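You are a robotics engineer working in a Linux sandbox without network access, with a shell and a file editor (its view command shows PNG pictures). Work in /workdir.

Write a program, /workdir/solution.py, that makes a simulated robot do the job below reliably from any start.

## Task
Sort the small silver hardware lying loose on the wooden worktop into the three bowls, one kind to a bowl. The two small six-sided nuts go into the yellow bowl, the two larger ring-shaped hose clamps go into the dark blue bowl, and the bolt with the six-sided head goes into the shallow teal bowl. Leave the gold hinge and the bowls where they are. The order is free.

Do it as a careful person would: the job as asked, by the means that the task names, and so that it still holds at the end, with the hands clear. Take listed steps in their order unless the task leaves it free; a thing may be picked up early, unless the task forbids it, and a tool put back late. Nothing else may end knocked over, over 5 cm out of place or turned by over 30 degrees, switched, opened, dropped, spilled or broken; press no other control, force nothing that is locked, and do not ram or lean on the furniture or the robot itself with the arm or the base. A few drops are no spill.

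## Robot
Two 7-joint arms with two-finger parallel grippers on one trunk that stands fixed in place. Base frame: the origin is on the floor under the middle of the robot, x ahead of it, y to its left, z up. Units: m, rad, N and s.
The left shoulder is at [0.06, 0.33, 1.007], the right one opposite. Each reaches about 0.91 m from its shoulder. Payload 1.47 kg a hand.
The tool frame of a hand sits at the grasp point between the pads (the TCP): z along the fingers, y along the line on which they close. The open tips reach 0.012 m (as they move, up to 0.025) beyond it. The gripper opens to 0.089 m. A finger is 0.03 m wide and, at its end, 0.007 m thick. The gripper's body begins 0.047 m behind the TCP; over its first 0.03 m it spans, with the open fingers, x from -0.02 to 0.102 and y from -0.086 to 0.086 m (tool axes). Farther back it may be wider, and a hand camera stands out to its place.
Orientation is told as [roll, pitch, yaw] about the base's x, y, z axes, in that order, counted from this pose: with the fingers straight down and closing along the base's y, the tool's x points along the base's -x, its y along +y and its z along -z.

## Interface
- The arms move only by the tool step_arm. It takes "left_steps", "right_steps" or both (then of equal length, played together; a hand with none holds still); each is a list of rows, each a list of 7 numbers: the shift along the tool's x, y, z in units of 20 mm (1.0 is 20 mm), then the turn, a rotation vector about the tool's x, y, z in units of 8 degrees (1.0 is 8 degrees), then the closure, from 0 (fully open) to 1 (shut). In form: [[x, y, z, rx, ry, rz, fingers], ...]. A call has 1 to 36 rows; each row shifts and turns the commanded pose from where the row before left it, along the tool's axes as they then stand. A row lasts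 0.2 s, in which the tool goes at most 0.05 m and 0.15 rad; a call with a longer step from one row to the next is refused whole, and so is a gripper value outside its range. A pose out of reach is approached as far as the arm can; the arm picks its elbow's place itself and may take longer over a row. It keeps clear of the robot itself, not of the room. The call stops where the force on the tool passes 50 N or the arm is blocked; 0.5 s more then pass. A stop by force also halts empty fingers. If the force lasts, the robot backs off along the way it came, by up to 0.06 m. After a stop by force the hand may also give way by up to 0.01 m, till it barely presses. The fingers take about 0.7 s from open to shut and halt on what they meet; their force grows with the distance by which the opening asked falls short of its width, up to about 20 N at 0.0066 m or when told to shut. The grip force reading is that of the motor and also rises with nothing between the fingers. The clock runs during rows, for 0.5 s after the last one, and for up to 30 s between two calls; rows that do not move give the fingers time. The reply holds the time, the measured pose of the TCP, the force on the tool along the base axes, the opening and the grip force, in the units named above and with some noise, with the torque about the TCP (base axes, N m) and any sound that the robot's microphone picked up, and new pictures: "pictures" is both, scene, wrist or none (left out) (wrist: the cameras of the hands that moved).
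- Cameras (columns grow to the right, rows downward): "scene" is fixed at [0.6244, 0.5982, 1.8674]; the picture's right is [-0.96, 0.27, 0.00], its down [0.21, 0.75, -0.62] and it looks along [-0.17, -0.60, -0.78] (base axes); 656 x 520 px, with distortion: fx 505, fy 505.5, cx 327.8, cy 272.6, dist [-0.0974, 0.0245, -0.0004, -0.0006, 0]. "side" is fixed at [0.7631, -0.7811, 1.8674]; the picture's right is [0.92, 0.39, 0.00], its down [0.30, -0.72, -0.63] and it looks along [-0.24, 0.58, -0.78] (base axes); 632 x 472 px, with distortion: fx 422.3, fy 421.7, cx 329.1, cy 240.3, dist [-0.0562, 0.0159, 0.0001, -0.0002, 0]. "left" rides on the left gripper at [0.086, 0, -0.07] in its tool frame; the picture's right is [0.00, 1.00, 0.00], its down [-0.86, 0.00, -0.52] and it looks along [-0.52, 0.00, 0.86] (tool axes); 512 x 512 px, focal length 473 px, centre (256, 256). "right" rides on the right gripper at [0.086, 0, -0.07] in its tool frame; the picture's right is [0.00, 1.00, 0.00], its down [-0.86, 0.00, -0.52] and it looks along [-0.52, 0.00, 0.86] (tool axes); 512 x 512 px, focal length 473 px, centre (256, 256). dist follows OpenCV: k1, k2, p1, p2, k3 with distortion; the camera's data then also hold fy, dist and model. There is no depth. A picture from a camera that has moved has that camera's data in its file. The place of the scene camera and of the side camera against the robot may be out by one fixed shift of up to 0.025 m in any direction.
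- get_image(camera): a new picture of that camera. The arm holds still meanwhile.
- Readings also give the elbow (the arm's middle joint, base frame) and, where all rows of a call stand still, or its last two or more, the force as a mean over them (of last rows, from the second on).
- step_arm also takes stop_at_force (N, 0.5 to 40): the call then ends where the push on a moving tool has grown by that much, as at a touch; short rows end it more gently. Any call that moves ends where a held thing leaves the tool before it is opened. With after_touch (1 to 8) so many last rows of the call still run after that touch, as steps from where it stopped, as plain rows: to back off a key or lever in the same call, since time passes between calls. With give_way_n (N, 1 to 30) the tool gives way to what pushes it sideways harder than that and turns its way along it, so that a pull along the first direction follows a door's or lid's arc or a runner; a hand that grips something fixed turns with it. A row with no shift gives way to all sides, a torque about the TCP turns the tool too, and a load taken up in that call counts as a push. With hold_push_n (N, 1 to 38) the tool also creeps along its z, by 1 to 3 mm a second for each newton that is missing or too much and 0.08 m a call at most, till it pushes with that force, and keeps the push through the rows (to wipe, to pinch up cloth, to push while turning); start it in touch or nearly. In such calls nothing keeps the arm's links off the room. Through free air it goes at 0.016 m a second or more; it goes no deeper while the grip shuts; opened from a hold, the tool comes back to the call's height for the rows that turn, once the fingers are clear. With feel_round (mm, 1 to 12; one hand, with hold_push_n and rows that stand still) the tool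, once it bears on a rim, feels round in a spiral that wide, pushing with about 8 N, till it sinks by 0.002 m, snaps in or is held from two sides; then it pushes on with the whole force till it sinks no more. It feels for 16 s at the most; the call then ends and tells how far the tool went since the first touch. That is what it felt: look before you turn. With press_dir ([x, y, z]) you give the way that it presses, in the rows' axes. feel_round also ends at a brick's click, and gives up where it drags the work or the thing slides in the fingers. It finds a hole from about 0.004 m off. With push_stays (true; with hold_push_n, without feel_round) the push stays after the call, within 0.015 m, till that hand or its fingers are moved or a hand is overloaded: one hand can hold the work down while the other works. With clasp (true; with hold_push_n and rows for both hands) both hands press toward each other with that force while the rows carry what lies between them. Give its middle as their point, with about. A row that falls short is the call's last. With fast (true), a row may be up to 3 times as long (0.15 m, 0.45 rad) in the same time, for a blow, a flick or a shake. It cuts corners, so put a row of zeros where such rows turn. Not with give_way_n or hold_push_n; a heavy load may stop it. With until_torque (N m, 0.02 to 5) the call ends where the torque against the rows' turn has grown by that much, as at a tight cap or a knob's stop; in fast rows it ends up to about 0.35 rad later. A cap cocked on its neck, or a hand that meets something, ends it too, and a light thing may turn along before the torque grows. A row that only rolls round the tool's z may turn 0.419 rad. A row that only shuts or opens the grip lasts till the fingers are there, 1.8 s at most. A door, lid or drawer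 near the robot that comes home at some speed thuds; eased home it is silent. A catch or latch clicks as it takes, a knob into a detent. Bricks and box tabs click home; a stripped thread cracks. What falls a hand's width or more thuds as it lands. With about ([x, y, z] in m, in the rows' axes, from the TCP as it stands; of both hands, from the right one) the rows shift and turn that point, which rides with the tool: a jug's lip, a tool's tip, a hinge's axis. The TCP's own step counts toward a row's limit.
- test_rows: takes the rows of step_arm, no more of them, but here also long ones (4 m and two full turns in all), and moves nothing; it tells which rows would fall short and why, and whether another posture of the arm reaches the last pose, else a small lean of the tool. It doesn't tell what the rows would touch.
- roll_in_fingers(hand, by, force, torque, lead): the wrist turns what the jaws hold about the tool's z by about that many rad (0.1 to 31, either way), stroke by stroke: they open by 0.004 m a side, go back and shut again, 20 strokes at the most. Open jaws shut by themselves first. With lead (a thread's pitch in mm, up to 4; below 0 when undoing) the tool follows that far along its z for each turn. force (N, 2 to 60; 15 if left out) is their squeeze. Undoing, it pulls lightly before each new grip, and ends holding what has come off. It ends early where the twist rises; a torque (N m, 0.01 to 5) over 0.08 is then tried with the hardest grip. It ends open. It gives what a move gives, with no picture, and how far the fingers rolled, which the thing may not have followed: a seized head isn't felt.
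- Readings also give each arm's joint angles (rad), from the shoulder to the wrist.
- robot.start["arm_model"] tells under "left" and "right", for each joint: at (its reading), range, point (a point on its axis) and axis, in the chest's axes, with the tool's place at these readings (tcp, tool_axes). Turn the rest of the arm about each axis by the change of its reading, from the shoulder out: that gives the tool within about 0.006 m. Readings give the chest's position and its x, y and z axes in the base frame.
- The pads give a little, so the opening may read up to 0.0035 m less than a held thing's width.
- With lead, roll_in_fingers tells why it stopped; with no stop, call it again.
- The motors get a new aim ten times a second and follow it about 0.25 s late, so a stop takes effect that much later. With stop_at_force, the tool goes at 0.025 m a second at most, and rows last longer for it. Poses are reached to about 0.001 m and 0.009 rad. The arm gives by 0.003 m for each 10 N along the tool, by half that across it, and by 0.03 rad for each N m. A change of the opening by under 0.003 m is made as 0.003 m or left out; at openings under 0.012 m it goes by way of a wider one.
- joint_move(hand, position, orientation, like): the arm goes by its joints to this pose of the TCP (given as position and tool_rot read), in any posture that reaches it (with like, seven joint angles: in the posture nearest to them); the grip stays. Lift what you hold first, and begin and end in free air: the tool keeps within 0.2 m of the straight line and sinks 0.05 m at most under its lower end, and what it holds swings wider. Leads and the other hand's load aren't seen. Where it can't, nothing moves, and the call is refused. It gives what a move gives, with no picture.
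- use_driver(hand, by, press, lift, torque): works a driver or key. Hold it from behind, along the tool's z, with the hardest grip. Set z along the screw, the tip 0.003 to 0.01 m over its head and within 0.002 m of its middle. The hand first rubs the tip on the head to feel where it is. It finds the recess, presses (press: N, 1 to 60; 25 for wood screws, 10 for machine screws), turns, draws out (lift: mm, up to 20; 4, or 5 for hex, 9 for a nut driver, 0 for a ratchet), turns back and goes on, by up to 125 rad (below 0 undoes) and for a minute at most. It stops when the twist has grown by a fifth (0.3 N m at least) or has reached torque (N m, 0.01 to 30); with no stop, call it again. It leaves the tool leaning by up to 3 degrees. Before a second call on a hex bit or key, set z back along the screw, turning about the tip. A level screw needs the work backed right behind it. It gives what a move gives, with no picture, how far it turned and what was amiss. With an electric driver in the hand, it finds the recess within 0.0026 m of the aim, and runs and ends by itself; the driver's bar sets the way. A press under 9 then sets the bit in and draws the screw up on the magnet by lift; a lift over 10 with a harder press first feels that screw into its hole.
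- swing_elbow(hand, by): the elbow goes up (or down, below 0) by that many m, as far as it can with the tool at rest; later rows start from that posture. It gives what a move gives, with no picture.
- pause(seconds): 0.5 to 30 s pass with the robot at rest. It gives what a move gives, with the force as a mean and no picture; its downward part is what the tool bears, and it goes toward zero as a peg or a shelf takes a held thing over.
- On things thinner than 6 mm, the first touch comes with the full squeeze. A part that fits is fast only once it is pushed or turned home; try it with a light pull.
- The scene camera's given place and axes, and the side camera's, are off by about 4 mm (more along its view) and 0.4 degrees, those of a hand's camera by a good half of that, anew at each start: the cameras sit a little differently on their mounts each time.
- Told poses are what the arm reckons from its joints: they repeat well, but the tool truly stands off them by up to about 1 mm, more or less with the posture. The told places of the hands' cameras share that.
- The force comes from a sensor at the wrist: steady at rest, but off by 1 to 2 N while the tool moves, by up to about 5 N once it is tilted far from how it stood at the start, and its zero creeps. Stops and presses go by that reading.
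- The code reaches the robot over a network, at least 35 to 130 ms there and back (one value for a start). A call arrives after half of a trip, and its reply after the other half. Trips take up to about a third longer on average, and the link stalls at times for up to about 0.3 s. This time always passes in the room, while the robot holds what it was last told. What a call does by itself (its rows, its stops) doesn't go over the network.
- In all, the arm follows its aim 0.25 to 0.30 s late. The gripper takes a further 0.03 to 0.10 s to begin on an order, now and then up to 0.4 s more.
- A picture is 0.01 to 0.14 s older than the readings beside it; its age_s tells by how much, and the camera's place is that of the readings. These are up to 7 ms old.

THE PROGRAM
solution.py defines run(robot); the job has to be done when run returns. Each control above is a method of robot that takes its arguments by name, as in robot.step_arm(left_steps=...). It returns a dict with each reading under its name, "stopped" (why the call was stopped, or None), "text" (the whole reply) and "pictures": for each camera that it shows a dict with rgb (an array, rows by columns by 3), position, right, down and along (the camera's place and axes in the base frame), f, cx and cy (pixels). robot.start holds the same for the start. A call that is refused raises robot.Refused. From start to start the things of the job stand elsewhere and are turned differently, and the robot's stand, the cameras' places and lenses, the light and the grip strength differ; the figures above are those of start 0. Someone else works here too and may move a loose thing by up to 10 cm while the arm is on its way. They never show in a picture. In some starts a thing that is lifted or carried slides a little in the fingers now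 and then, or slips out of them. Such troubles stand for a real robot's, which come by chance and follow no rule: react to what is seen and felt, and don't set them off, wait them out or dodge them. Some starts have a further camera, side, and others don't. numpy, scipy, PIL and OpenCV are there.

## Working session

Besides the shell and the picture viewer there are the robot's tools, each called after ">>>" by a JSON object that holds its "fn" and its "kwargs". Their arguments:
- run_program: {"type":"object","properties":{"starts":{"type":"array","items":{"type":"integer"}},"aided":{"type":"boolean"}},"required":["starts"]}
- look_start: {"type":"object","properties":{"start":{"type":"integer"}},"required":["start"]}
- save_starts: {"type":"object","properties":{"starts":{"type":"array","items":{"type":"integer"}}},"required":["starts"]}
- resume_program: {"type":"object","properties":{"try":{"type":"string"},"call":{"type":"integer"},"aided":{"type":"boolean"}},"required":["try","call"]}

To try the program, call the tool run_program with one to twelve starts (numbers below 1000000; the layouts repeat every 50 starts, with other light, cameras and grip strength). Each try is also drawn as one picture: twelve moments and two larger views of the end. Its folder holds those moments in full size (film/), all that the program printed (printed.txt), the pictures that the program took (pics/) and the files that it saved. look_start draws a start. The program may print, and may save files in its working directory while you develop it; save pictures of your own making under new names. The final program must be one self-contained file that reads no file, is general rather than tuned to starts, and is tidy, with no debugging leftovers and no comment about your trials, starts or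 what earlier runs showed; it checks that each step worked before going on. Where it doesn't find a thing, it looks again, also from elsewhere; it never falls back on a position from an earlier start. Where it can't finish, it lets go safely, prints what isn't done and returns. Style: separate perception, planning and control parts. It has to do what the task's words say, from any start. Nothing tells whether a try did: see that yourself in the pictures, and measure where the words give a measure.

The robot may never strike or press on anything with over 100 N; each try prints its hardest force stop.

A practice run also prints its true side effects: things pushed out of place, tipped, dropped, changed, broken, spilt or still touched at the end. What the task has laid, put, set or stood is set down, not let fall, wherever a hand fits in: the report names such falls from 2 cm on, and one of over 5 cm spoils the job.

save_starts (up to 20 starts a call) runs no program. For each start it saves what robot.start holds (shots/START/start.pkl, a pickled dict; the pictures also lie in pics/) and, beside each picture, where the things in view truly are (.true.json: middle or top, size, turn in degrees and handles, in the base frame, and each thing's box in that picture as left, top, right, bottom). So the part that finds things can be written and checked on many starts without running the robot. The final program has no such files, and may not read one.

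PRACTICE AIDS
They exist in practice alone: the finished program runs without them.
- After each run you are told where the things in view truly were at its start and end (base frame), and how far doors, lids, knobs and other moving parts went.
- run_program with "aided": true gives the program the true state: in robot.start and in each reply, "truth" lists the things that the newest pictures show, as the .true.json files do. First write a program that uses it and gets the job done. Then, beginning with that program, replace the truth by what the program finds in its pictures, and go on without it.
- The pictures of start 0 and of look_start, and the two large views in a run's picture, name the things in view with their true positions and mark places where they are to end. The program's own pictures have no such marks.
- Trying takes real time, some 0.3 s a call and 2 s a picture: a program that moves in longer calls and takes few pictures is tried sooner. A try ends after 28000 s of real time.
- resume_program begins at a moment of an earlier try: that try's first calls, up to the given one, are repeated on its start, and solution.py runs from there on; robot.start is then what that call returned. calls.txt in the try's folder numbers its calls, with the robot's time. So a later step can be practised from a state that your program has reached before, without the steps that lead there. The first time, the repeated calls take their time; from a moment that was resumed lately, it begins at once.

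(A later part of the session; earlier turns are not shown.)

```bash
cd /workdir/dev; ls -la . src ../runs | head -80; wc -l src/*.py; cat src/00_head.py src/10_view.py
```

```text
.:
total 88964
drwxr-xr-x 3 agent agent     4096 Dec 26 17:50 .
drwxr-xr-x 8 agent agent     4096 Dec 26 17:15 ..
-rw-r--r-- 1 agent agent 74293282 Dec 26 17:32 R.pkl
-rw-r--r-- 1 agent agent  1497544 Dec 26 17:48 a.png
-rw-r--r-- 1 agent agent  1821114 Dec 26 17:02 b.png
-rwxr-xr-x 1 agent agent      187 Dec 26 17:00 build.sh
-rw-r--r-- 1 agent agent     1305 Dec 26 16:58 common.py
-rw-r--r-- 1 agent agent     1284 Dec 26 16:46 ex1.py
-rw-r--r-- 1 agent agent     2097 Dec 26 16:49 ex2.py
-rw-r--r-- 1 agent agent     1968 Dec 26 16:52 ex3.py
-rw-r--r-- 1 agent agent  2567262 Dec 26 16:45 grip.png
-rw-r--r-- 1 agent agent     2533 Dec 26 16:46 lib0.py
-rw-r--r-- 1 agent agent  3237160 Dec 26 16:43 sc0.png
-rw-r--r-- 1 agent agent  3168892 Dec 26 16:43 sc12.png
-rw-r--r-- 1 agent agent  1085873 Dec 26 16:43 sc18.png
-rw-r--r-- 1 agent agent  3246157 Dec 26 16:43 sc6.png
-rw-r--r-- 1 agent agent    61987 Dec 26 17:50 sol.py
drwxr-xr-x 2 agent agent     4096 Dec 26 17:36 src
-rw-r--r-- 1 agent agent      837 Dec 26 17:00 t1.py
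-rw-r--r-- 1 agent agent     1179 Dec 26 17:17 t2.py
-rw-r--r-- 1 agent agent     1109 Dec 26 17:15 t2p.py
-rw-r--r-- 1 agent agent     1584 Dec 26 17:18 t3.py
-rw-r--r-- 1 agent agent     1818 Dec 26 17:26 t4.py
-rw-r--r-- 1 agent agent     1711 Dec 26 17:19 t5.py
-rw-r--r-- 1 agent agent     1322 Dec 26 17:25 t6.py
-rw-r--r-- 1 agent agent      935 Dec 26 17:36 t7.py
-rw-r--r-- 1 agent agent      517 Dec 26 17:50 t8.py
-rw-r--r-- 1 agent agent      283 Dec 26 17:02 v1.py
-rw-r--r-- 1 agent agent      486 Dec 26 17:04 v2.py
-rw-r--r-- 1 agent agent      373 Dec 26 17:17 v3.py
-rw-r--r-- 1 agent agent      594 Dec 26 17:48 v4.py
-rw-r--r-- 1 agent agent     1065 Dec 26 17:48 v5.py
-rw-r--r-- 1 agent agent     3835 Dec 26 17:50 wrap.py

../runs:
total 112
drwxr-xr-x 28 agent agent 4096 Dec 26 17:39 .
drwxr-xr-x  8 agent agent 4096 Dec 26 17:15 ..
drwxr-xr-x  4 agent agent 4096 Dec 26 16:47 002_start0
drwxr-xr-x  4 agent agent 4096 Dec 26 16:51 003_start0
drwxr-xr-x  4 agent agent 4096 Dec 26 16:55 004_start0
drwxr-xr-x  4 agent agent 4096 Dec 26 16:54 004_start1
drwxr-xr-x  4 agent agent 4096 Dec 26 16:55 004_start2
drwxr-xr-x  4 agent agent 4096 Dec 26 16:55 004_start3
drwxr-xr-x  4 agent agent 4096 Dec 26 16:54 004_start4
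drwxr-xr-x  4 agent agent 4096 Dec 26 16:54 004_start5
drwxr-xr-x  4 agent agent 4096 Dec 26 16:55 004_start6
drwxr-xr-x  4 agent agent 4096 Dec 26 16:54 004_start7
drwxr-xr-x  4 agent agent 4096 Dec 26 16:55 004_start8
drwxr-xr-x  4 agent agent 4096 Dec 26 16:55 004_start9
drwxr-xr-x  4 agent agent 4096 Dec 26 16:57 005_start10
drwxr-xr-x  4 agent agent 4096 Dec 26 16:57 005_start11
drwxr-xr-x  4 agent agent 4096 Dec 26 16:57 005_start12
drwxr-xr-x  4 agent agent 4096 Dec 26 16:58 005_start13
drwxr-xr-x  4 agent agent 4096 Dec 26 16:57 005_start14
drwxr-xr-x  4 agent agent 4096 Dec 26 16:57 005_start15
drwxr-xr-x  4 agent agent 4096 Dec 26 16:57 005_start16
drwxr-xr-x  4 agent agent 4096 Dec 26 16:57 005_start17
drwxr-xr-x  4 agent agent 4096 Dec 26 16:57 005_start18
drwxr-xr-x  4 agent agent 4096 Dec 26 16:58 005_start19
drwxr-xr-x  4 agent agent 4096 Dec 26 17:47 006_start0
drwxr-xr-x  4 agent agent 4096 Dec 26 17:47 006_start1
drwxr-xr-x  4 agent agent 4096 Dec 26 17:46 006_start2
drwxr-xr-x  4 agent agent 4096 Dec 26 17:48 006_start3

src:
total 88
drwxr-xr-x 2 agent agent  4096 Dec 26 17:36 .
drwxr-xr-x 3 agent agent  4096 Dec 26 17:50 ..
-rw-r--r-- 1 agent agent  6567 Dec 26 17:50 00_head.py
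-rw-r--r-- 1 agent agent 13545 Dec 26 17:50 10_view.py
-rw-r--r-- 1 agent agent  8264 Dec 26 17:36 20_parts.py
-rw-r--r-- 1 agent agent  4998 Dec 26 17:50 30_world.py
-rw-r--r-- 1 agent agent 12368 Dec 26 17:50 40_plan.py
-rw-r--r-- 1 agent agent  4931 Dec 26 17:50 50_control.py
-rw-r--r-- 1 agent agent 11314 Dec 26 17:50 60_task.py
  166 src/00_head.py
  271 src/10_view.py
  179 src/20_parts.py
  106 src/30_world.py
  242 src/40_plan.py
  110 src/50_control.py
  254 src/60_task.py
 1328 total
"""Sort two nuts, two hose clamps and a bolt from the worktop into three coloured bowls.

Perception: the hand cameras give the worktop, the bowls, the clutter and the parts.
Planning:   reachable, collision-free poses and routes for looking, gripping and setting down.
Control:    straight tool moves, guarded touches and the fingers.
Task:       survey, then look / grip / carry / set down part by part, checking each step.
"""
from contextlib import contextmanager, suppress
from dataclasses import dataclass, field
from functools import lru_cache
from itertools import product

import cv2
import numpy as np
from scipy import ndimage, optimize
from scipy.spatial.transform import Rotation

HANDS = ("left", "right")
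UP = np.array([0.0, 0.0, 1.0])

# The job: how many parts there are of each kind, and the bowl that takes them.
COUNT = {"nut": 2, "clamp": 2, "bolt": 1}
GOAL = {"nut": "yellow", "clamp": "blue", "bolt": "teal"}

# Outer walls of the bowls from foot to rim, as (radius, height); their floors are flat.
DEEP_WALL = ((0.076, 0.000), (0.088, 0.012), (0.099, 0.070))
SHALLOW_WALL = ((0.102, 0.000), (0.107, 0.008), (0.1235, 0.056))
WALL = {"yellow": DEEP_WALL, "blue": DEEP_WALL, "teal": SHALLOW_WALL}
BOWL_THICKNESS = 0.004

# The grid on which other things on the worktop are mapped, and how high it goes.
CELL = 0.008
CLUTTER_HEIGHT = 0.24

# The hand, in its tool frame.
CAMERA_AT = np.array([0.0855, 0.0, -0.0701])
CAMERA_AXES = np.array([[0.0, 1.0, 0.0], [-0.8559, 0.0, -0.5172], [-0.5172, 0.0, 0.8559]])
FULL_OPENING = 0.0888
PAD_HALF_WIDTH = 0.015
PAD_THICKNESS = 0.007
BODY_BOXES = np.array([
    [[-0.024, -0.052, -0.085], [0.030, 0.052, -0.046]],
    [[-0.038, -0.052, -0.160], [0.038, 0.052, -0.085]],
    [[-0.057, -0.016, -0.119], [0.000, 0.016, -0.081]],
    [[0.030, -0.008, -0.128], [0.090, 0.008, -0.085]],
    [[0.079, -0.016, -0.097], [0.110, 0.016, -0.064]],
])

# The arm: its wrist joint lies behind the TCP and off the tool's axis, toward the shoulder.
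UPPER_ARM, FOREARM, LINK_RADIUS = 0.298, 0.351, 0.05
WRIST_BACK, WRIST_ASIDE = 0.247, 0.076
MOST_REACH = 0.92       # level distance from the shoulder
MOST_LEAN = 1.2         # of the tool from straight down
MOST_TURN = 2.2         # of the camera from pointing away from the shoulder

# How the work is done.
SURVEYS = (             # rows of (camera x, camera z, lean) and columns of (left y, right y)
    (((0.52, 1.38, 0.54), (0.70, 1.36, 0.75), (0.56, 1.38, 1.12)), ((0.56, -0.10), (0.34, -0.34), (0.10, -0.56))),
    (((0.46, 1.34, 0.60), (0.62, 1.34, 0.60), (0.70, 1.36, 1.00)), ((0.56, 0.0), (0.44, -0.22), (0.22, -0.44), (0.0, -0.56))),
)
LEAST_SCORE = 0.33      # of a match that may be a part
SURE_SCORE = 0.5        # of a match that is beyond doubt
SAME_PLACE = 0.018      # within which two sightings are of one thing
TRAVEL_HEIGHT = 0.125   # of the TCP over the worktop
TIP_GAP = 0.0012        # under the fingertips as they grip
RELEASE_PLAY = 0.014    # by which the fingers open to let go
TOUCH_FORCE = 3.0
ROUNDS = 4              # of surveying and sorting
MOVES = 14              # in a round
TRIES = 5               # at one place


# =====================================================================================
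# Geometry
# =====================================================================================

def unit(angle):
    return np.stack([np.cos(angle), np.sin(angle)], axis=-1)


def wrap(angle, period=2 * np.pi):
    return (angle + period / 2) % period - period / 2


def bearing(vector):
    return float(np.arctan2(vector[1], vector[0]))


def direction(vector):
    return vector / (np.linalg.norm(vector) + 1e-12)


def apart(a, b):
    """Level distance between points."""
    return np.linalg.norm(np.asarray(a)[..., :2] - np.asarray(b)[..., :2], axis=-1)


def off_segment(points, a, b):
    """Distance of points from the segment between a and b."""
    along = np.clip((points - a) @ (b - a) / ((b - a) @ (b - a)), 0.0, 1.0)
    return np.linalg.norm(points - a - along[:, None] * (b - a), axis=1)


def tool_axes(lean, spin):
    """Axes of a tool that points down with its camera at bearing `spin` and is then tipped so
    that its fingers point toward the level vector `lean`, by as many rad as that is long."""
    cos, sin = np.cos(spin), np.sin(spin)
    tipped = cv2.Rodrigues(np.array([lean[1], -lean[0], 0.0]))[0]
    return tipped @ np.array([[cos, sin, 0.0], [sin, -cos, 0.0], [0.0, 0.0, -1.0]])


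@dataclass
class Pose:
    """A pose of the TCP; see tool_axes."""
    at: np.ndarray
    lean: np.ndarray
    spin: float

    def __post_init__(self):
        self.at, self.lean = np.array(self.at, float), np.array(self.lean, float)
        self.axes = tool_axes(self.lean, self.spin)

    @staticmethod
    def from_axes(at, axes):
        level = np.hypot(*axes[:2, 2])
        lean = axes[:2, 2] / max(level, 1e-9) * np.arctan2(level, -axes[2, 2])
        x = tool_axes(lean, 0.0).T @ axes[:, 0]
        return Pose(at, lean, np.arctan2(-x[1], x[0]))

    def shifted(self, by):
        return Pose(self.at + by, self.lean, self.spin)

    def point(self, local):
        return self.at + np.asarray(local) @ self.axes.T

    def local(self, points):
        return (points - self.at) @ self.axes

    def toward(self, goal, step, turn):
        """Poses from here to the goal that are at most `step` m and `turn` rad apart."""
        shift, tip, spin = goal.at - self.at, goal.lean - self.lean, goal.spin - self.spin
        count = int(max(np.linalg.norm(shift) / step, (np.linalg.norm(tip) + abs(spin)) / turn)) + 1
        return [Pose(self.at + t * shift, self.lean + t * tip, self.spin + t * spin)
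                for t in np.arange(1, count + 1) / count]


def tip_reach(opening):
    """How far the fingertips stand beyond the TCP: they swing on links 0.055 m long."""
    return np.sqrt(0.055 ** 2 - (opening / 2 - 0.009) ** 2) - 0.030


def finger_boxes(opening):
    """One finger from its tip to its knuckle, as (low, high) corners in the tool frame."""
    boxes = np.array([
        [[-PAD_HALF_WIDTH, 0.0, -0.011], [PAD_HALF_WIDTH, PAD_THICKNESS, 0.0]],
        [[-PAD_HALF_WIDTH, 0.0, -0.042], [PAD_HALF_WIDTH, 0.0135, -0.011]],
        [[-0.013, -0.002, -0.072], [0.013, 0.022, -0.042]],
        [[-0.008, 0.022, -0.080], [0.008, 0.036, -0.049]],
        [[-0.008, 0.036, -0.088], [0.008, 0.051, -0.058]],
    ])
    return boxes + [0.0, opening / 2, tip_reach(opening)]


def box_corners(box):
    return np.array([[x, y, z] for x in box[:, 0] for y in box[:, 1] for z in box[:, 2]])


# =====================================================================================
# Perception: pictures
# =====================================================================================

class View:
    """A hand camera's picture. `offset` is how far the camera truly sits from its told place,
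    along the picture's right, down and viewing direction."""

    def __init__(self, picture, offset, opening, loaded=False):
        self.rgb = np.ascontiguousarray(picture["rgb"], dtype=np.uint8)
        self.axes = np.array([picture[name] for name in ("right", "down", "along")], float)
        self.origin = np.asarray(picture["position"], float) + offset @ self.axes
        self.focal, self.centre = picture["f"], np.array([picture["cx"], picture["cy"]])
        self.log = np.log(cv2.GaussianBlur(self.rgb.astype(np.float32), (0, 0), 0.7) + 8.0)
        self.open = self._past_fingers(offset, opening, loaded)

    def _past_fingers(self, offset, opening, loaded):
        """The pixels that neither the fingers nor their load hide."""
        mask = np.full(self.rgb.shape[:2], 255, np.uint8)
        load = [np.array([[-0.04, 0.0, 0.0], [0.03, opening / 2, 0.034]])] if loaded else []
        for box, side in product([*finger_boxes(opening), *load], (1, -1)):
            pixels = hand_pixels(box_corners(box) * [1, side, 1], offset, self.focal, self.centre)
            cv2.fillConvexPoly(mask, cv2.convexHull(pixels.astype(np.int32)), 0)
        return cv2.erode(mask, disc(6), borderValue=0) > 0

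    def pixels(self, points):
        local = (np.asarray(points) - self.origin) @ self.axes.T
        return self.centre + self.focal * local[..., :2] / np.maximum(local[..., 2:], 1e-6)

    def rays(self, pixels):
        flat = (np.asarray(pixels, float) - self.centre) / self.focal
        return flat @ self.axes[:2] + self.axes[2]

    def on_plane(self, pixels, z):
        rays = self.rays(pixels)
        return self.origin + rays * (z - self.origin[2]) / np.minimum(rays[..., 2:], -1e-3)

    def sample(self, mask, points):
        """The mask's value where the points are seen; False outside the picture."""
        column, row = np.moveaxis(np.rint(np.clip(self.pixels(points), -1, 1e4)).astype(int), -1, 0)
        inside = (column >= 0) & (row >= 0) & (column < mask.shape[1]) & (row < mask.shape[0])
        return inside & mask[np.where(inside, row, 0), np.where(inside, column, 0)]

    def share(self, mask, among, points):
        """Of the points that are seen in the mask `among`, the share that is also in `mask`."""
        return self.sample(mask & among, points).sum() / max(self.sample(among, points).sum(), len(points) / 4)

    def silhouette(self, points):
        """The pixels that a convex thing with these points covers."""
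        mask = np.zeros(self.rgb.shape[:2], np.uint8)
        points = points[(points - self.origin) @ self.axes[2] > 0.02]
        if len(points):
            cv2.fillConvexPoly(mask, cv2.convexHull(self.pixels(points).astype(np.int32)), 1)
        return mask > 0

    def from_above(self, image, grid):
        """The image resampled at a grid of points in space."""
        pixels = self.pixels(grid).astype(np.float32)
        return cv2.remap(image, pixels[..., 0], pixels[..., 1], cv2.INTER_LINEAR,
                         borderMode=cv2.BORDER_REPLICATE)


def disc(radius):
    return cv2.getStructuringElement(cv2.MORPH_ELLIPSE, (2 * radius + 1, 2 * radius + 1))


def opened(mask, radius):
    return cv2.morphologyEx(mask.astype(np.uint8), cv2.MORPH_OPEN, disc(radius)) > 0


def grown(mask, radius):
    return cv2.dilate(mask.astype(np.uint8), disc(radius)) > 0


def level_grid(xs, ys, z):
    """Points on a level plane, with x along the columns and y along the rows."""
    x, y = np.meshgrid(xs, ys)
    return np.stack([x, y, np.full_like(x, z)], axis=-1)


def circle(centre, radius):
    """Points on a level circle."""
    return centre + np.pad(radius * unit(np.arange(36) * np.pi / 18), ((0, 0), (0, 1)))


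def hand_pixels(points, offset, focal, centre):
    """Where points of the tool frame appear in that hand's own camera."""
    local = (points - CAMERA_AT) @ CAMERA_AXES.T - np.asarray(offset)[..., None, :]
    return centre + focal * local[..., :2] / local[..., 2:]


def camera_offset(pictures, opening):
    """How far a hand camera sits from its told place, found from the outline of the open fingers,
    which is the one thing that stays dark in all of its pictures."""
    brightest = np.max([p["rgb"].max(axis=2) for p in pictures], axis=0).astype(np.float32)
    finger = 1.0 - np.clip((brightest - 45.0) / 60.0, 0.0, 1.0)
    focal, centre = pictures[0]["f"], np.array([pictures[0]["cx"], pictures[0]["cy"]])
    y, z, x = opening / 2, tip_reach(opening), PAD_HALF_WIDTH
    edges = [((x - 0.004, y, z), (0.004 - x, y, z), (0, 0.0004, 0)),
             ((-x, y, z - 0.004), (-x, y, z - 0.012), (0.0004, 0, 0)),
             ((x, y + 0.002, z), (x, y + 0.004, z), (-0.0004, 0, -0.0004))]
    outline = np.vstack([np.linspace(a, b, 12) for a, b, _ in edges])
    inward = np.repeat([d for _, _, d in edges], 12, axis=0)
    outline += 2 * inward                       # blur eats into a dark outline
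    outline, inward = (np.vstack([v, v * [1, -1, 1]]) for v in (outline, inward))

    def contrast(offsets, band):
        def darkness(points):
            pixels = hand_pixels(points, offsets, focal, centre)
            return ndimage.map_coordinates(finger, [pixels[..., 1], pixels[..., 0]], order=1, mode="nearest")
        return sum(darkness(outline + k * inward) - darkness(outline - k * inward)
                   for k in (band / 2, band)).mean(axis=-1) / 2

    offset = np.zeros(3)
    for step, band in ((0.001, 4.0), (0.0002, 1.0)):
        steps = np.arange(-10, 11) * step
        offsets = offset + np.stack(np.meshgrid(steps, steps, steps * 1.5), axis=-1).reshape(-1, 3)
        scores = contrast(offsets, band)
        offset = offsets[np.argmax(scores)]
    return offset if scores.max() > 0.4 else np.zeros(3)


# =====================================================================================
# Perception: bowls, worktop and clutter
# =====================================================================================

def colour_mask(view, colour):
    red, green, blue = np.moveaxis(view.log, -1, 0)
    if colour == "yellow":
        return (green - blue > 1.0) & (red - green < 0.55) & (red > green - 0.05)
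    if colour == "blue":
        return (blue - green > 0.28) & (blue - red > 0.3)
    return (green - red > 0.5) & (blue - green < 0.28)


def tinted(view, colour):
    """Pixels that may belong to a bowl of that colour, even where glare makes it pale."""
    red, green, blue = np.moveaxis(view.log, -1, 0)
    if colour == "yellow":
        return (green - blue > 0.6) & (red > green - 0.05)
    if colour == "blue":
        return (blue - green > 0.1) & (green - red < 2 * (blue - green) + 0.1)
    return (green - red > 0.2) & (blue - green < 0.28)


@dataclass
class Outline:
    """Lines of sight that graze a bowl, and beside each one that passes a little inside it."""
    origins: np.ndarray
    rays: np.ndarray
    inner: np.ndarray

    def at_height(self, z, inner=False):
        rays = self.inner if inner else self.rays
        return self.origins[:, :2] + rays[:, :2] * (z - self.origins[:, 2:]) / rays[:, 2:]

    def misses(self, colour, centre, table):
        """By how much each line passes outside a bowl that stands at `centre`."""
        return np.min([apart(self.at_height(table + h), centre) - r for r, h in WALL[colour]], axis=0)

    def vote(self, colour, table):
        """The centre that most of the outline agrees on, and how many points do."""
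        radius, height = WALL[colour][-1]
        edge = self.at_height(table + height)
        inward = self.at_height(table + height, inner=True) - edge
        centres = edge + radius * inward / np.linalg.norm(inward, axis=1, keepdims=True)
        votes = (apart(centres[::2, None], centres[None]) < 0.015).sum(axis=1)
        return centres[::2][np.argmax(votes)], votes.max()


def bowl_outline(views, colour):
    """The outline of the large patches of a colour, or None where there is too little of it."""
    found = []
    for view in views:
        mask = ndimage.binary_fill_holes(opened(colour_mask(view, colour), 2)).astype(np.uint8)
        soft = cv2.GaussianBlur(mask.astype(np.float32), (0, 0), 5)
        slope = np.dstack([cv2.Sobel(soft, -1, 1, 0), cv2.Sobel(soft, -1, 0, 1)])
        for contour in cv2.findContours(mask, cv2.RETR_EXTERNAL, cv2.CHAIN_APPROX_NONE)[0]:
            if cv2.contourArea(contour) > 6000:
                pixels = contour[::5, 0]
                pixels = pixels[view.open[pixels[:, 1], pixels[:, 0]]]
                inward = slope[pixels[:, 1], pixels[:, 0]]
                inward /= np.linalg.norm(inward, axis=1, keepdims=True) + 1e-9
                rows = np.hstack([np.tile(view.origin, (len(pixels), 1)),
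                                  view.rays(pixels), view.rays(pixels + inward)])
                found.extend(rows[(rows[:, 5] < -0.3) & inward.any(axis=1)])
    return Outline(*np.hsplit(np.array(found), 3)) if len(found) >= 30 else None


def fit_bowl(outline, colour, table, degrees):
    """The centre of a bowl, or None unless so many degrees of its outline fit."""
    def misses(centre):
        return outline.misses(colour, centre, table)

    centre = optimize.least_squares(misses, outline.vote(colour, table)[0], loss="cauchy", f_scale=0.002).x
    arc = outline.at_height(table + WALL[colour][-1][1])[np.abs(misses(centre)) < 0.004] - centre
    sectors = np.unique(np.arctan2(arc[:, 1], arc[:, 0]) // np.radians(10))
    return centre if 10 * len(sectors) >= degrees else None


def worktop_height(outlines, lowest, highest):
    """The height of the plane on which the bowls stand, from their rims seen from several places."""
    table = max(np.arange(lowest, highest, 0.015),
                key=lambda z: sum(outline.vote(colour, z)[1] for colour, outline in outlines.items()))

    def misses(values):
        return np.concatenate([outline.misses(colour, values[2 * i:2 * i + 2], values[-1])
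                               for i, (colour, outline) in enumerate(outlines.items())])

    guess = np.concatenate([outline.vote(colour, table)[0] for colour, outline in outlines.items()] + [[table]])
    return optimize.least_squares(misses, guess, loss="cauchy", f_scale=0.002).x[-1]



def wall_points(colour, centre, table, inset=0.0):
    """Points all over the outer wall of a bowl, or so far inside it."""
    radii, heights = np.transpose(np.subtract(WALL[colour], (inset, 0.0)))
    ring = unit(np.linspace(0, 2 * np.pi, 90, endpoint=False))
    return np.vstack([np.column_stack([centre + np.interp(h, heights, radii) * ring, np.full(90, table + h)])
                      for h in np.linspace(0, heights[-1], 9)])


def wood_mask(view, shade):
    """Pixels of bare wood, judged against the wood's colour in this picture. `shade` is how much
    darker they may be, as the logarithm of a ratio."""
    red, green, blue = np.moveaxis(view.log, -1, 0)
    warm, yellow = red - green, green - blue
    likely = view.open & (warm > 0.03) & (warm < 0.35) & (yellow > 0.1) & (yellow < 0.5) & (green > 4.6)
    if likely.mean() < 0.02:
        return likely
    warm, yellow, light = (channel - np.median(channel[likely]) for channel in (warm, yellow, green))
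    return view.open & (warm > -0.3) & (warm < 0.3) & (yellow > -0.14) & (yellow < 0.6) & (light > -shade)


def front_edge(views, table):
    """The x at which the worktop begins: the line with bright wood behind it and none before."""
    xs = np.arange(0.15, 0.8, 0.004)
    grid = level_grid(xs, np.arange(-0.6, 0.6, 0.004), table)
    steps = 0
    for view in views:
        wood, seen = view.sample(wood_mask(view, 0.3), grid), view.sample(view.open, grid)
        steps += (seen[:, 4:] & seen[:, :-4]) * (wood[:, 4:].astype(int) - wood[:, :-4])
    return xs[2 + np.argmax(ndimage.uniform_filter1d(steps.sum(axis=0), 3))]


def find_clutter(views, table, front, bowls):
    """Points that fill whatever stands on the worktop besides the bowls: the columns that begin
    on something other than wood, up to where any picture sees the worktop through them."""
    flat, foreign = [], []
    for view in views:
        dark = (view.rgb.max(axis=2) < 95) & (np.ptp(view.log, axis=2) < 0.7)
        wood = cv2.morphologyEx(wood_mask(view, 1.0).astype(np.uint8), cv2.MORPH_CLOSE, disc(2)) > 0
        mat = grown(opened(dark & view.open, 25), 6)
        bowl = np.any([view.silhouette(wall_points(c, at, table)) for c, at in bowls.items()], axis=0)
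        flat.append(opened(wood | mat, 3))
        foreign.append(opened(view.open & ~wood & ~dark & ~grown(bowl, 8), 2))

    def in_any(masks, points):
        return np.any([view.sample(mask, points) for view, mask in zip(views, masks)], axis=0)

    grid = level_grid(np.arange(front + 0.015, 1.2, CELL), np.arange(-0.85, 0.85, CELL), table + CELL / 2)
    taken = in_any(foreign, grid) & ~in_any(flat, grid)
    for colour, centre in bowls.items():
        taken &= apart(grid, centre) > WALL[colour][-1][0] + 0.015
    columns, points = grid[taken & grown(opened(taken, 2), 4)], []
    for _ in range(int(CLUTTER_HEIGHT / CELL)):
        columns = columns[~in_any(flat, columns) & in_any(foreign, columns)]
        points.append(columns)
        columns = columns + CELL * UP
    return np.vstack(points)
```

```bash
cd /workdir/dev; cat src/20_parts.py src/30_world.py
```

```text
# =====================================================================================
# Perception: parts
# =====================================================================================

def polygon(radius, corners):
    return radius * unit((np.arange(corners) + 0.5) * 2 * np.pi / corners)


def strip(start, end, half_width):
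    return np.array([[start, -half_width], [end, -half_width], [end, half_width], [start, half_width]])


@dataclass
class Grip:
    """A way to take a part: the jaws close along a line at `degrees` through the point `x`."""
    degrees: float
    x: float
    width: float
    cost: float = 0.0


@dataclass(eq=False)
class Shape:
    """A kind of part in one of the ways it can lie, as seen from above."""
    kind: str
    height: float
    solids: tuple           # outlines of its metal faces
    shade: np.ndarray       # outline of where it is dark
    grips: tuple
    holes: tuple = ()
    facets: tuple = ()
    period: int = 360       # degrees after which it looks the same
    outline_height: float = 0.0115


SHAPES = (
    Shape("nut", 0.011, (polygon(0.011, 6),), polygon(0.006, 6), holes=(polygon(0.006, 6),), period=60,
          grips=(Grip(0, 0.0, 0.019), Grip(60, 0.0, 0.019), Grip(120, 0.0, 0.019))),
    Shape("clamp", 0.012, (polygon(0.0188, 32), strip(0.018, 0.0262, 0.0108)), polygon(0.017, 32),
          holes=(polygon(0.0166, 32),),
          grips=(Grip(90, 0.001, 0.036), Grip(72, 0.001, 0.037, 0.05), Grip(108, 0.001, 0.037, 0.05),
                 Grip(0, 0.004, 0.044, 0.2))),
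    Shape("bolt", 0.017, (strip(-0.0185, -0.011, 0.0087), strip(-0.011, 0.018, 0.0047)),
          strip(-0.010, 0.017, 0.009), facets=(strip(-0.011, 0.018, 0.002),),
          grips=(Grip(90, -0.011, 0.017), Grip(0, 0.0, 0.039, 0.5))),
)

GRAIN = 0.0008          # the size of a pixel where parts are matched
TEMPLATE_RADIUS = 46
SEARCH_RADIUS = 26
WEIGHTS = np.array([0.3, 0.6, 0.6, 0.25], np.float32)


def edge_field(image, floor):
    """Per pixel, the direction of the edge there as a doubled angle, so that its sign does not
    count; the vector's length tends to 1 for edges steeper than `floor`."""
    dy, dx = np.gradient(np.atleast_3d(image), axis=(0, 1))
    along, across = (dx * dx - dy * dy).sum(axis=2), (2 * dx * dy).sum(axis=2)
    return np.dstack([along, across]) / ((dx * dx + dy * dy).sum(axis=2) + floor ** 2)[..., None]


@lru_cache(maxsize=None)
def template(shape, degrees):
    """Weights for the features (grey, edge, edge, shade) of a part turned by so many degrees,
    and the band around it in which there is nothing but ground."""
    size, fine = 2 * TEMPLATE_RADIUS + 1, 4
    turn = unit(np.radians([degrees, degrees + 90]))

    def drawn(outline):
        canvas = np.zeros((size * fine, size * fine), np.float32)
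        cv2.fillPoly(canvas, [np.rint(outline @ turn / GRAIN * fine + (size * fine - 1) / 2).astype(np.int32)], 1.0)
        return cv2.resize(canvas, (size, size), interpolation=cv2.INTER_AREA)

    def mean_of(mask):
        return mask / mask.sum()

    solids, holes = [drawn(s) for s in shape.solids], [drawn(h) for h in shape.holes]
    whole = sum(solids) > 0.5
    band = grown(whole, 12) & ~grown(whole, 6)
    grey = np.mean([mean_of(np.clip(solid - sum(holes), 0, 1)) for solid in solids], axis=0)
    edges = sum(edge_field(cv2.GaussianBlur(mask, (0, 0), 0.6), 0.25)
                for mask in solids + holes + [drawn(f) for f in shape.facets])
    weights = np.dstack([grey - mean_of(grown(whole, 6) & ~grown(whole, 1)),
                         edges / np.linalg.norm(edges, axis=2).sum(), mean_of(drawn(shape.shade)) - mean_of(band)])
    return weights.astype(np.float32), band


def local_median(image, radius):
    """The median of a wide neighbourhood, for values between -2 and 2."""
    coded = np.clip(image * 64 + 128.5, 0, 255).astype(np.uint8)
    return cv2.GaussianBlur((cv2.medianBlur(coded, 2 * radius + 1).astype(np.float32) - 128) / 64, (0, 0), radius / 4)


def grey_and_shade(view, grid, ground, radius):
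    """How much greyer (1 for no colour at all) and how much darker than the ground around them
    the points of a grid look, and which of them lie in the mask `ground`."""
    valid = view.sample(ground, grid)
    patch = view.from_above(view.log, grid)
    usual = np.median(patch[valid], axis=0) if valid.any() else np.zeros(3, np.float32)
    patch[~valid] = usual
    tint = usual - usual.mean()
    grey = (usual - patch) @ tint / (tint @ tint + 1e-3)
    shade = (usual - patch).mean(axis=2)
    return grey - local_median(grey, radius), shade - local_median(shade, radius), valid


def features(view, centre, ground):
    """The picture around a point, seen from above, as the templates weigh it."""
    steps = np.arange(-TEMPLATE_RADIUS - SEARCH_RADIUS, TEMPLATE_RADIUS + SEARCH_RADIUS + 1) * GRAIN
    grey, shade, valid = grey_and_shade(view, level_grid(centre[0] + steps, centre[1] + steps, centre[2]), ground, 40)
    coarse = max(1.0, np.linalg.norm(view.origin - centre) / view.focal / GRAIN)
    crisp = np.dstack([shade, 0.5 * grey])
    crisp -= cv2.GaussianBlur(crisp, (0, 0), 2.5)
    edges = edge_field(crisp, 0.035 / coarse) * ~grown(~valid, 2)[..., None]
    return np.dstack([np.clip(2.5 * grey, -0.3, 1.0), edges, np.clip(1.5 * shade, 0.0, 1.0)]).astype(np.float32)


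@dataclass(eq=False)
class Part:
    shape: Shape
    at: np.ndarray      # on the surface that it lies on
    yaw: float
    score: float
    bowl: str = None    # the bowl that it lies in

    def points(self):
        """The corners of its outline, at its foot and at its top."""
        outline = self.at[:2] + np.vstack(self.shape.solids) @ unit(self.yaw + np.array([0, np.pi / 2]))
        return np.vstack([np.column_stack([outline, np.full(len(outline), self.at[2] + h)])
                          for h in (0.0, self.shape.height)])


def match(seen, shape):
    """The best fit of a shape to some features: its score, its shift and its turn."""
    weighted = seen * WEIGHTS

    def fit(degrees):
        _, score, _, cell = cv2.minMaxLoc(cv2.matchTemplate(weighted, template(shape, degrees % 360)[0], cv2.TM_CCORR))
        return score, degrees % 360, cell

    rough = max(fit(degrees) for degrees in range(0, shape.period, 15))[1]
    score, degrees, (column, row) = max(fit(rough + step) for step in range(-6, 7, 3))
    weights, band = template(shape, degrees)
    grey = seen[row:row + len(band), column:column + len(band), 0]
    too_little_metal = max(0.25 - (grey * weights[..., 0]).sum(), 0.0)
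    too_much_metal = max(cv2.GaussianBlur(grey, (0, 0), 2.5)[band].max(), 0.0)
    score -= 0.5 * too_little_metal + 0.3 * too_much_metal
    return score, (np.array([column, row]) - SEARCH_RADIUS) * GRAIN, np.radians(degrees)


def identify(view, pixel, z, ground):
    """The part that best explains what is seen near a pixel, lying on the plane at height z."""
    parts = []
    for height in {shape.outline_height for shape in SHAPES}:
        centre = view.on_plane(pixel, z + height)
        seen = features(view, centre, ground)
        for shape in SHAPES:
            if shape.outline_height == height:
                score, shift, yaw = match(seen, shape)
                parts.append(Part(shape, np.append(centre[:2] + shift, z), yaw, score))
    return max(parts, key=lambda part: part.score)


def blobs(view, z, ground):
    """Pixels at which something small and partly grey stands out from the ground, a plane at height z."""
    step = 0.0015
    rows, columns = np.nonzero(ground[::8, ::8])
    if len(rows) < 30:
        return []
    extent = view.on_plane(8 * np.column_stack([columns, rows]), z)[:, :2]
    extent = np.clip(extent, view.origin[:2] - 0.5, view.origin[:2] + 0.5)
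    grid = level_grid(*(np.arange(c.min() - 0.02, c.max() + 0.02, step) for c in extent.T), z + 0.008)
    grey, shade, valid = grey_and_shade(view, grid, ground, 22)
    stands_out = cv2.morphologyEx(np.clip(2 * grey, 0, 1) + np.clip(1.5 * shade, 0, 1), cv2.MORPH_OPEN, disc(1))
    soft = cv2.GaussianBlur(stands_out, (0, 0), 7)
    peaks = valid & (soft > 0.17) & (soft == cv2.dilate(soft, disc(10)))
    return view.pixels(grid[peaks & grown(stands_out > 0.6, 12) & grown(opened(grey > 0.15, 1), 20)])


# =====================================================================================
# Perception: the world as last seen
# =====================================================================================

@dataclass
class World:
    table: float                # height of the worktop
    front: float                # x of its front edge
    bowls: dict                 # colour -> centre
    clutter: np.ndarray
    parts: list = field(default_factory=list)

    @staticmethod
    def from_survey(views):
        outlines = {colour: outline for colour in WALL if (outline := bowl_outline(views, colour))}
        if not outlines:
            return None
        lowest = min(view.origin[2] for view in views)
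        table = worktop_height(outlines, lowest - 0.65, lowest - 0.25)
        fits = {colour: fit_bowl(outline, colour, table, 110) for colour, outline in outlines.items()}
        bowls = {colour: centre for colour, centre in fits.items() if centre is not None}
        if not bowls:
            return None
        front = front_edge(views, table)
        world = World(table, front, bowls, find_clutter(views, table, front, bowls))
        world.parts = distinct([part for view in views for part in world.parts_in(view)])
        return world

    def update(self, view):
        """Take in a new picture, and return the parts that it shows."""
        for colour, known in self.bowls.items():
            outline = bowl_outline([view], colour)
            centre = outline and fit_bowl(outline, colour, self.table, 70)
            if centre is not None and apart(centre, known) > 0.008:
                self.bowls[colour] = centre
                for part in self.parts:
                    part.at[:2] += (centre - known) * (part.bowl == colour)
        found = distinct(self.parts_in(view))
        worktop = self.grounds(view)[None]

        def gone(part):
            steep = apart(part.at, view.origin) < 0.8 * (view.origin[2] - part.at[2])
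            return not part.bowl and steep and view.sample(worktop, part.points()).all()

        self.parts = found + [part for part in self.parts
                              if not gone(part) and all(apart(part.at, new.at) > SAME_PLACE for new in found)]
        return found

    def level(self, bowl):
        return self.table + (BOWL_THICKNESS if bowl else 0.0)

    def grounds(self, view):
        """The pixels that show the inside of each bowl, and under None those of the worktop."""
        pixels = np.dstack(np.indices(view.open.shape)[::-1])
        masks = {None: view.open & (view.on_plane(pixels, self.table)[..., 0] > self.front + 0.004)}
        for colour, centre in self.bowls.items():
            wall = wall_points(colour, centre, self.table)
            masks[None] &= ~grown(view.silhouette(wall), 4)
            masks[colour] = view.open & ~grown(~view.silhouette(wall[wall[:, 2] == wall[:, 2].max()]), 6)
        return masks

    def parts_in(self, view):
        found, wood = [], wood_mask(view, 1.0)
        for bowl, ground in self.grounds(view).items():
            z = self.level(bowl)
            for pixel in blobs(view, z, ground):
                place = view.on_plane(pixel, z + 0.008)
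                if bowl:
                    possible = apart(place, self.bowls[bowl]) < WALL[bowl][1][0]
                else:
                    possible = view.share(wood, ground, circle(place, 0.04)) > 0.65
                if possible and apart(place, view.origin) < 1.3 * (view.origin[2] - z):
                    part = identify(view, pixel, z, ground)
                    part.bowl = bowl
                    if part.score > LEAST_SCORE and view.sample(ground, part.points()).mean() > 0.7:
                        found.append(part)
        return found

    def shows(self, view, bowl, spot):
        """Whether the picture shows the inside of that bowl (or, for None, wood) around a spot."""
        mask = tinted(view, bowl) if bowl else wood_mask(view, 1.3)
        return view.share(mask, view.open, np.vstack([circle(spot, r) for r in (0.02, 0.03, 0.04)])) > 0.6

    def sorted_count(self, kind):
        return sum(part.shape.kind == kind and part.bowl == GOAL[kind] for part in self.parts)

    def strays(self):
        """The parts that are not in their bowls; doubtful ones only as far as some are missing."""
        strays = []
        for kind, count in COUNT.items():
            loose = [part for part in self.parts if part.shape.kind == kind and part.bowl != GOAL[kind]]
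            loose.sort(key=lambda part: -part.score)
            strays += [part for rank, part in enumerate(loose)
                       if rank < count - self.sorted_count(kind) or part.score > SURE_SCORE]
        return strays


def distinct(parts):
    """Of all sightings of one thing, the best."""
    kept = []
    for part in sorted(parts, key=lambda part: -part.score):
        if all(apart(part.at, other.at) > SAME_PLACE for other in kept):
            kept.append(part)
    return kept
```

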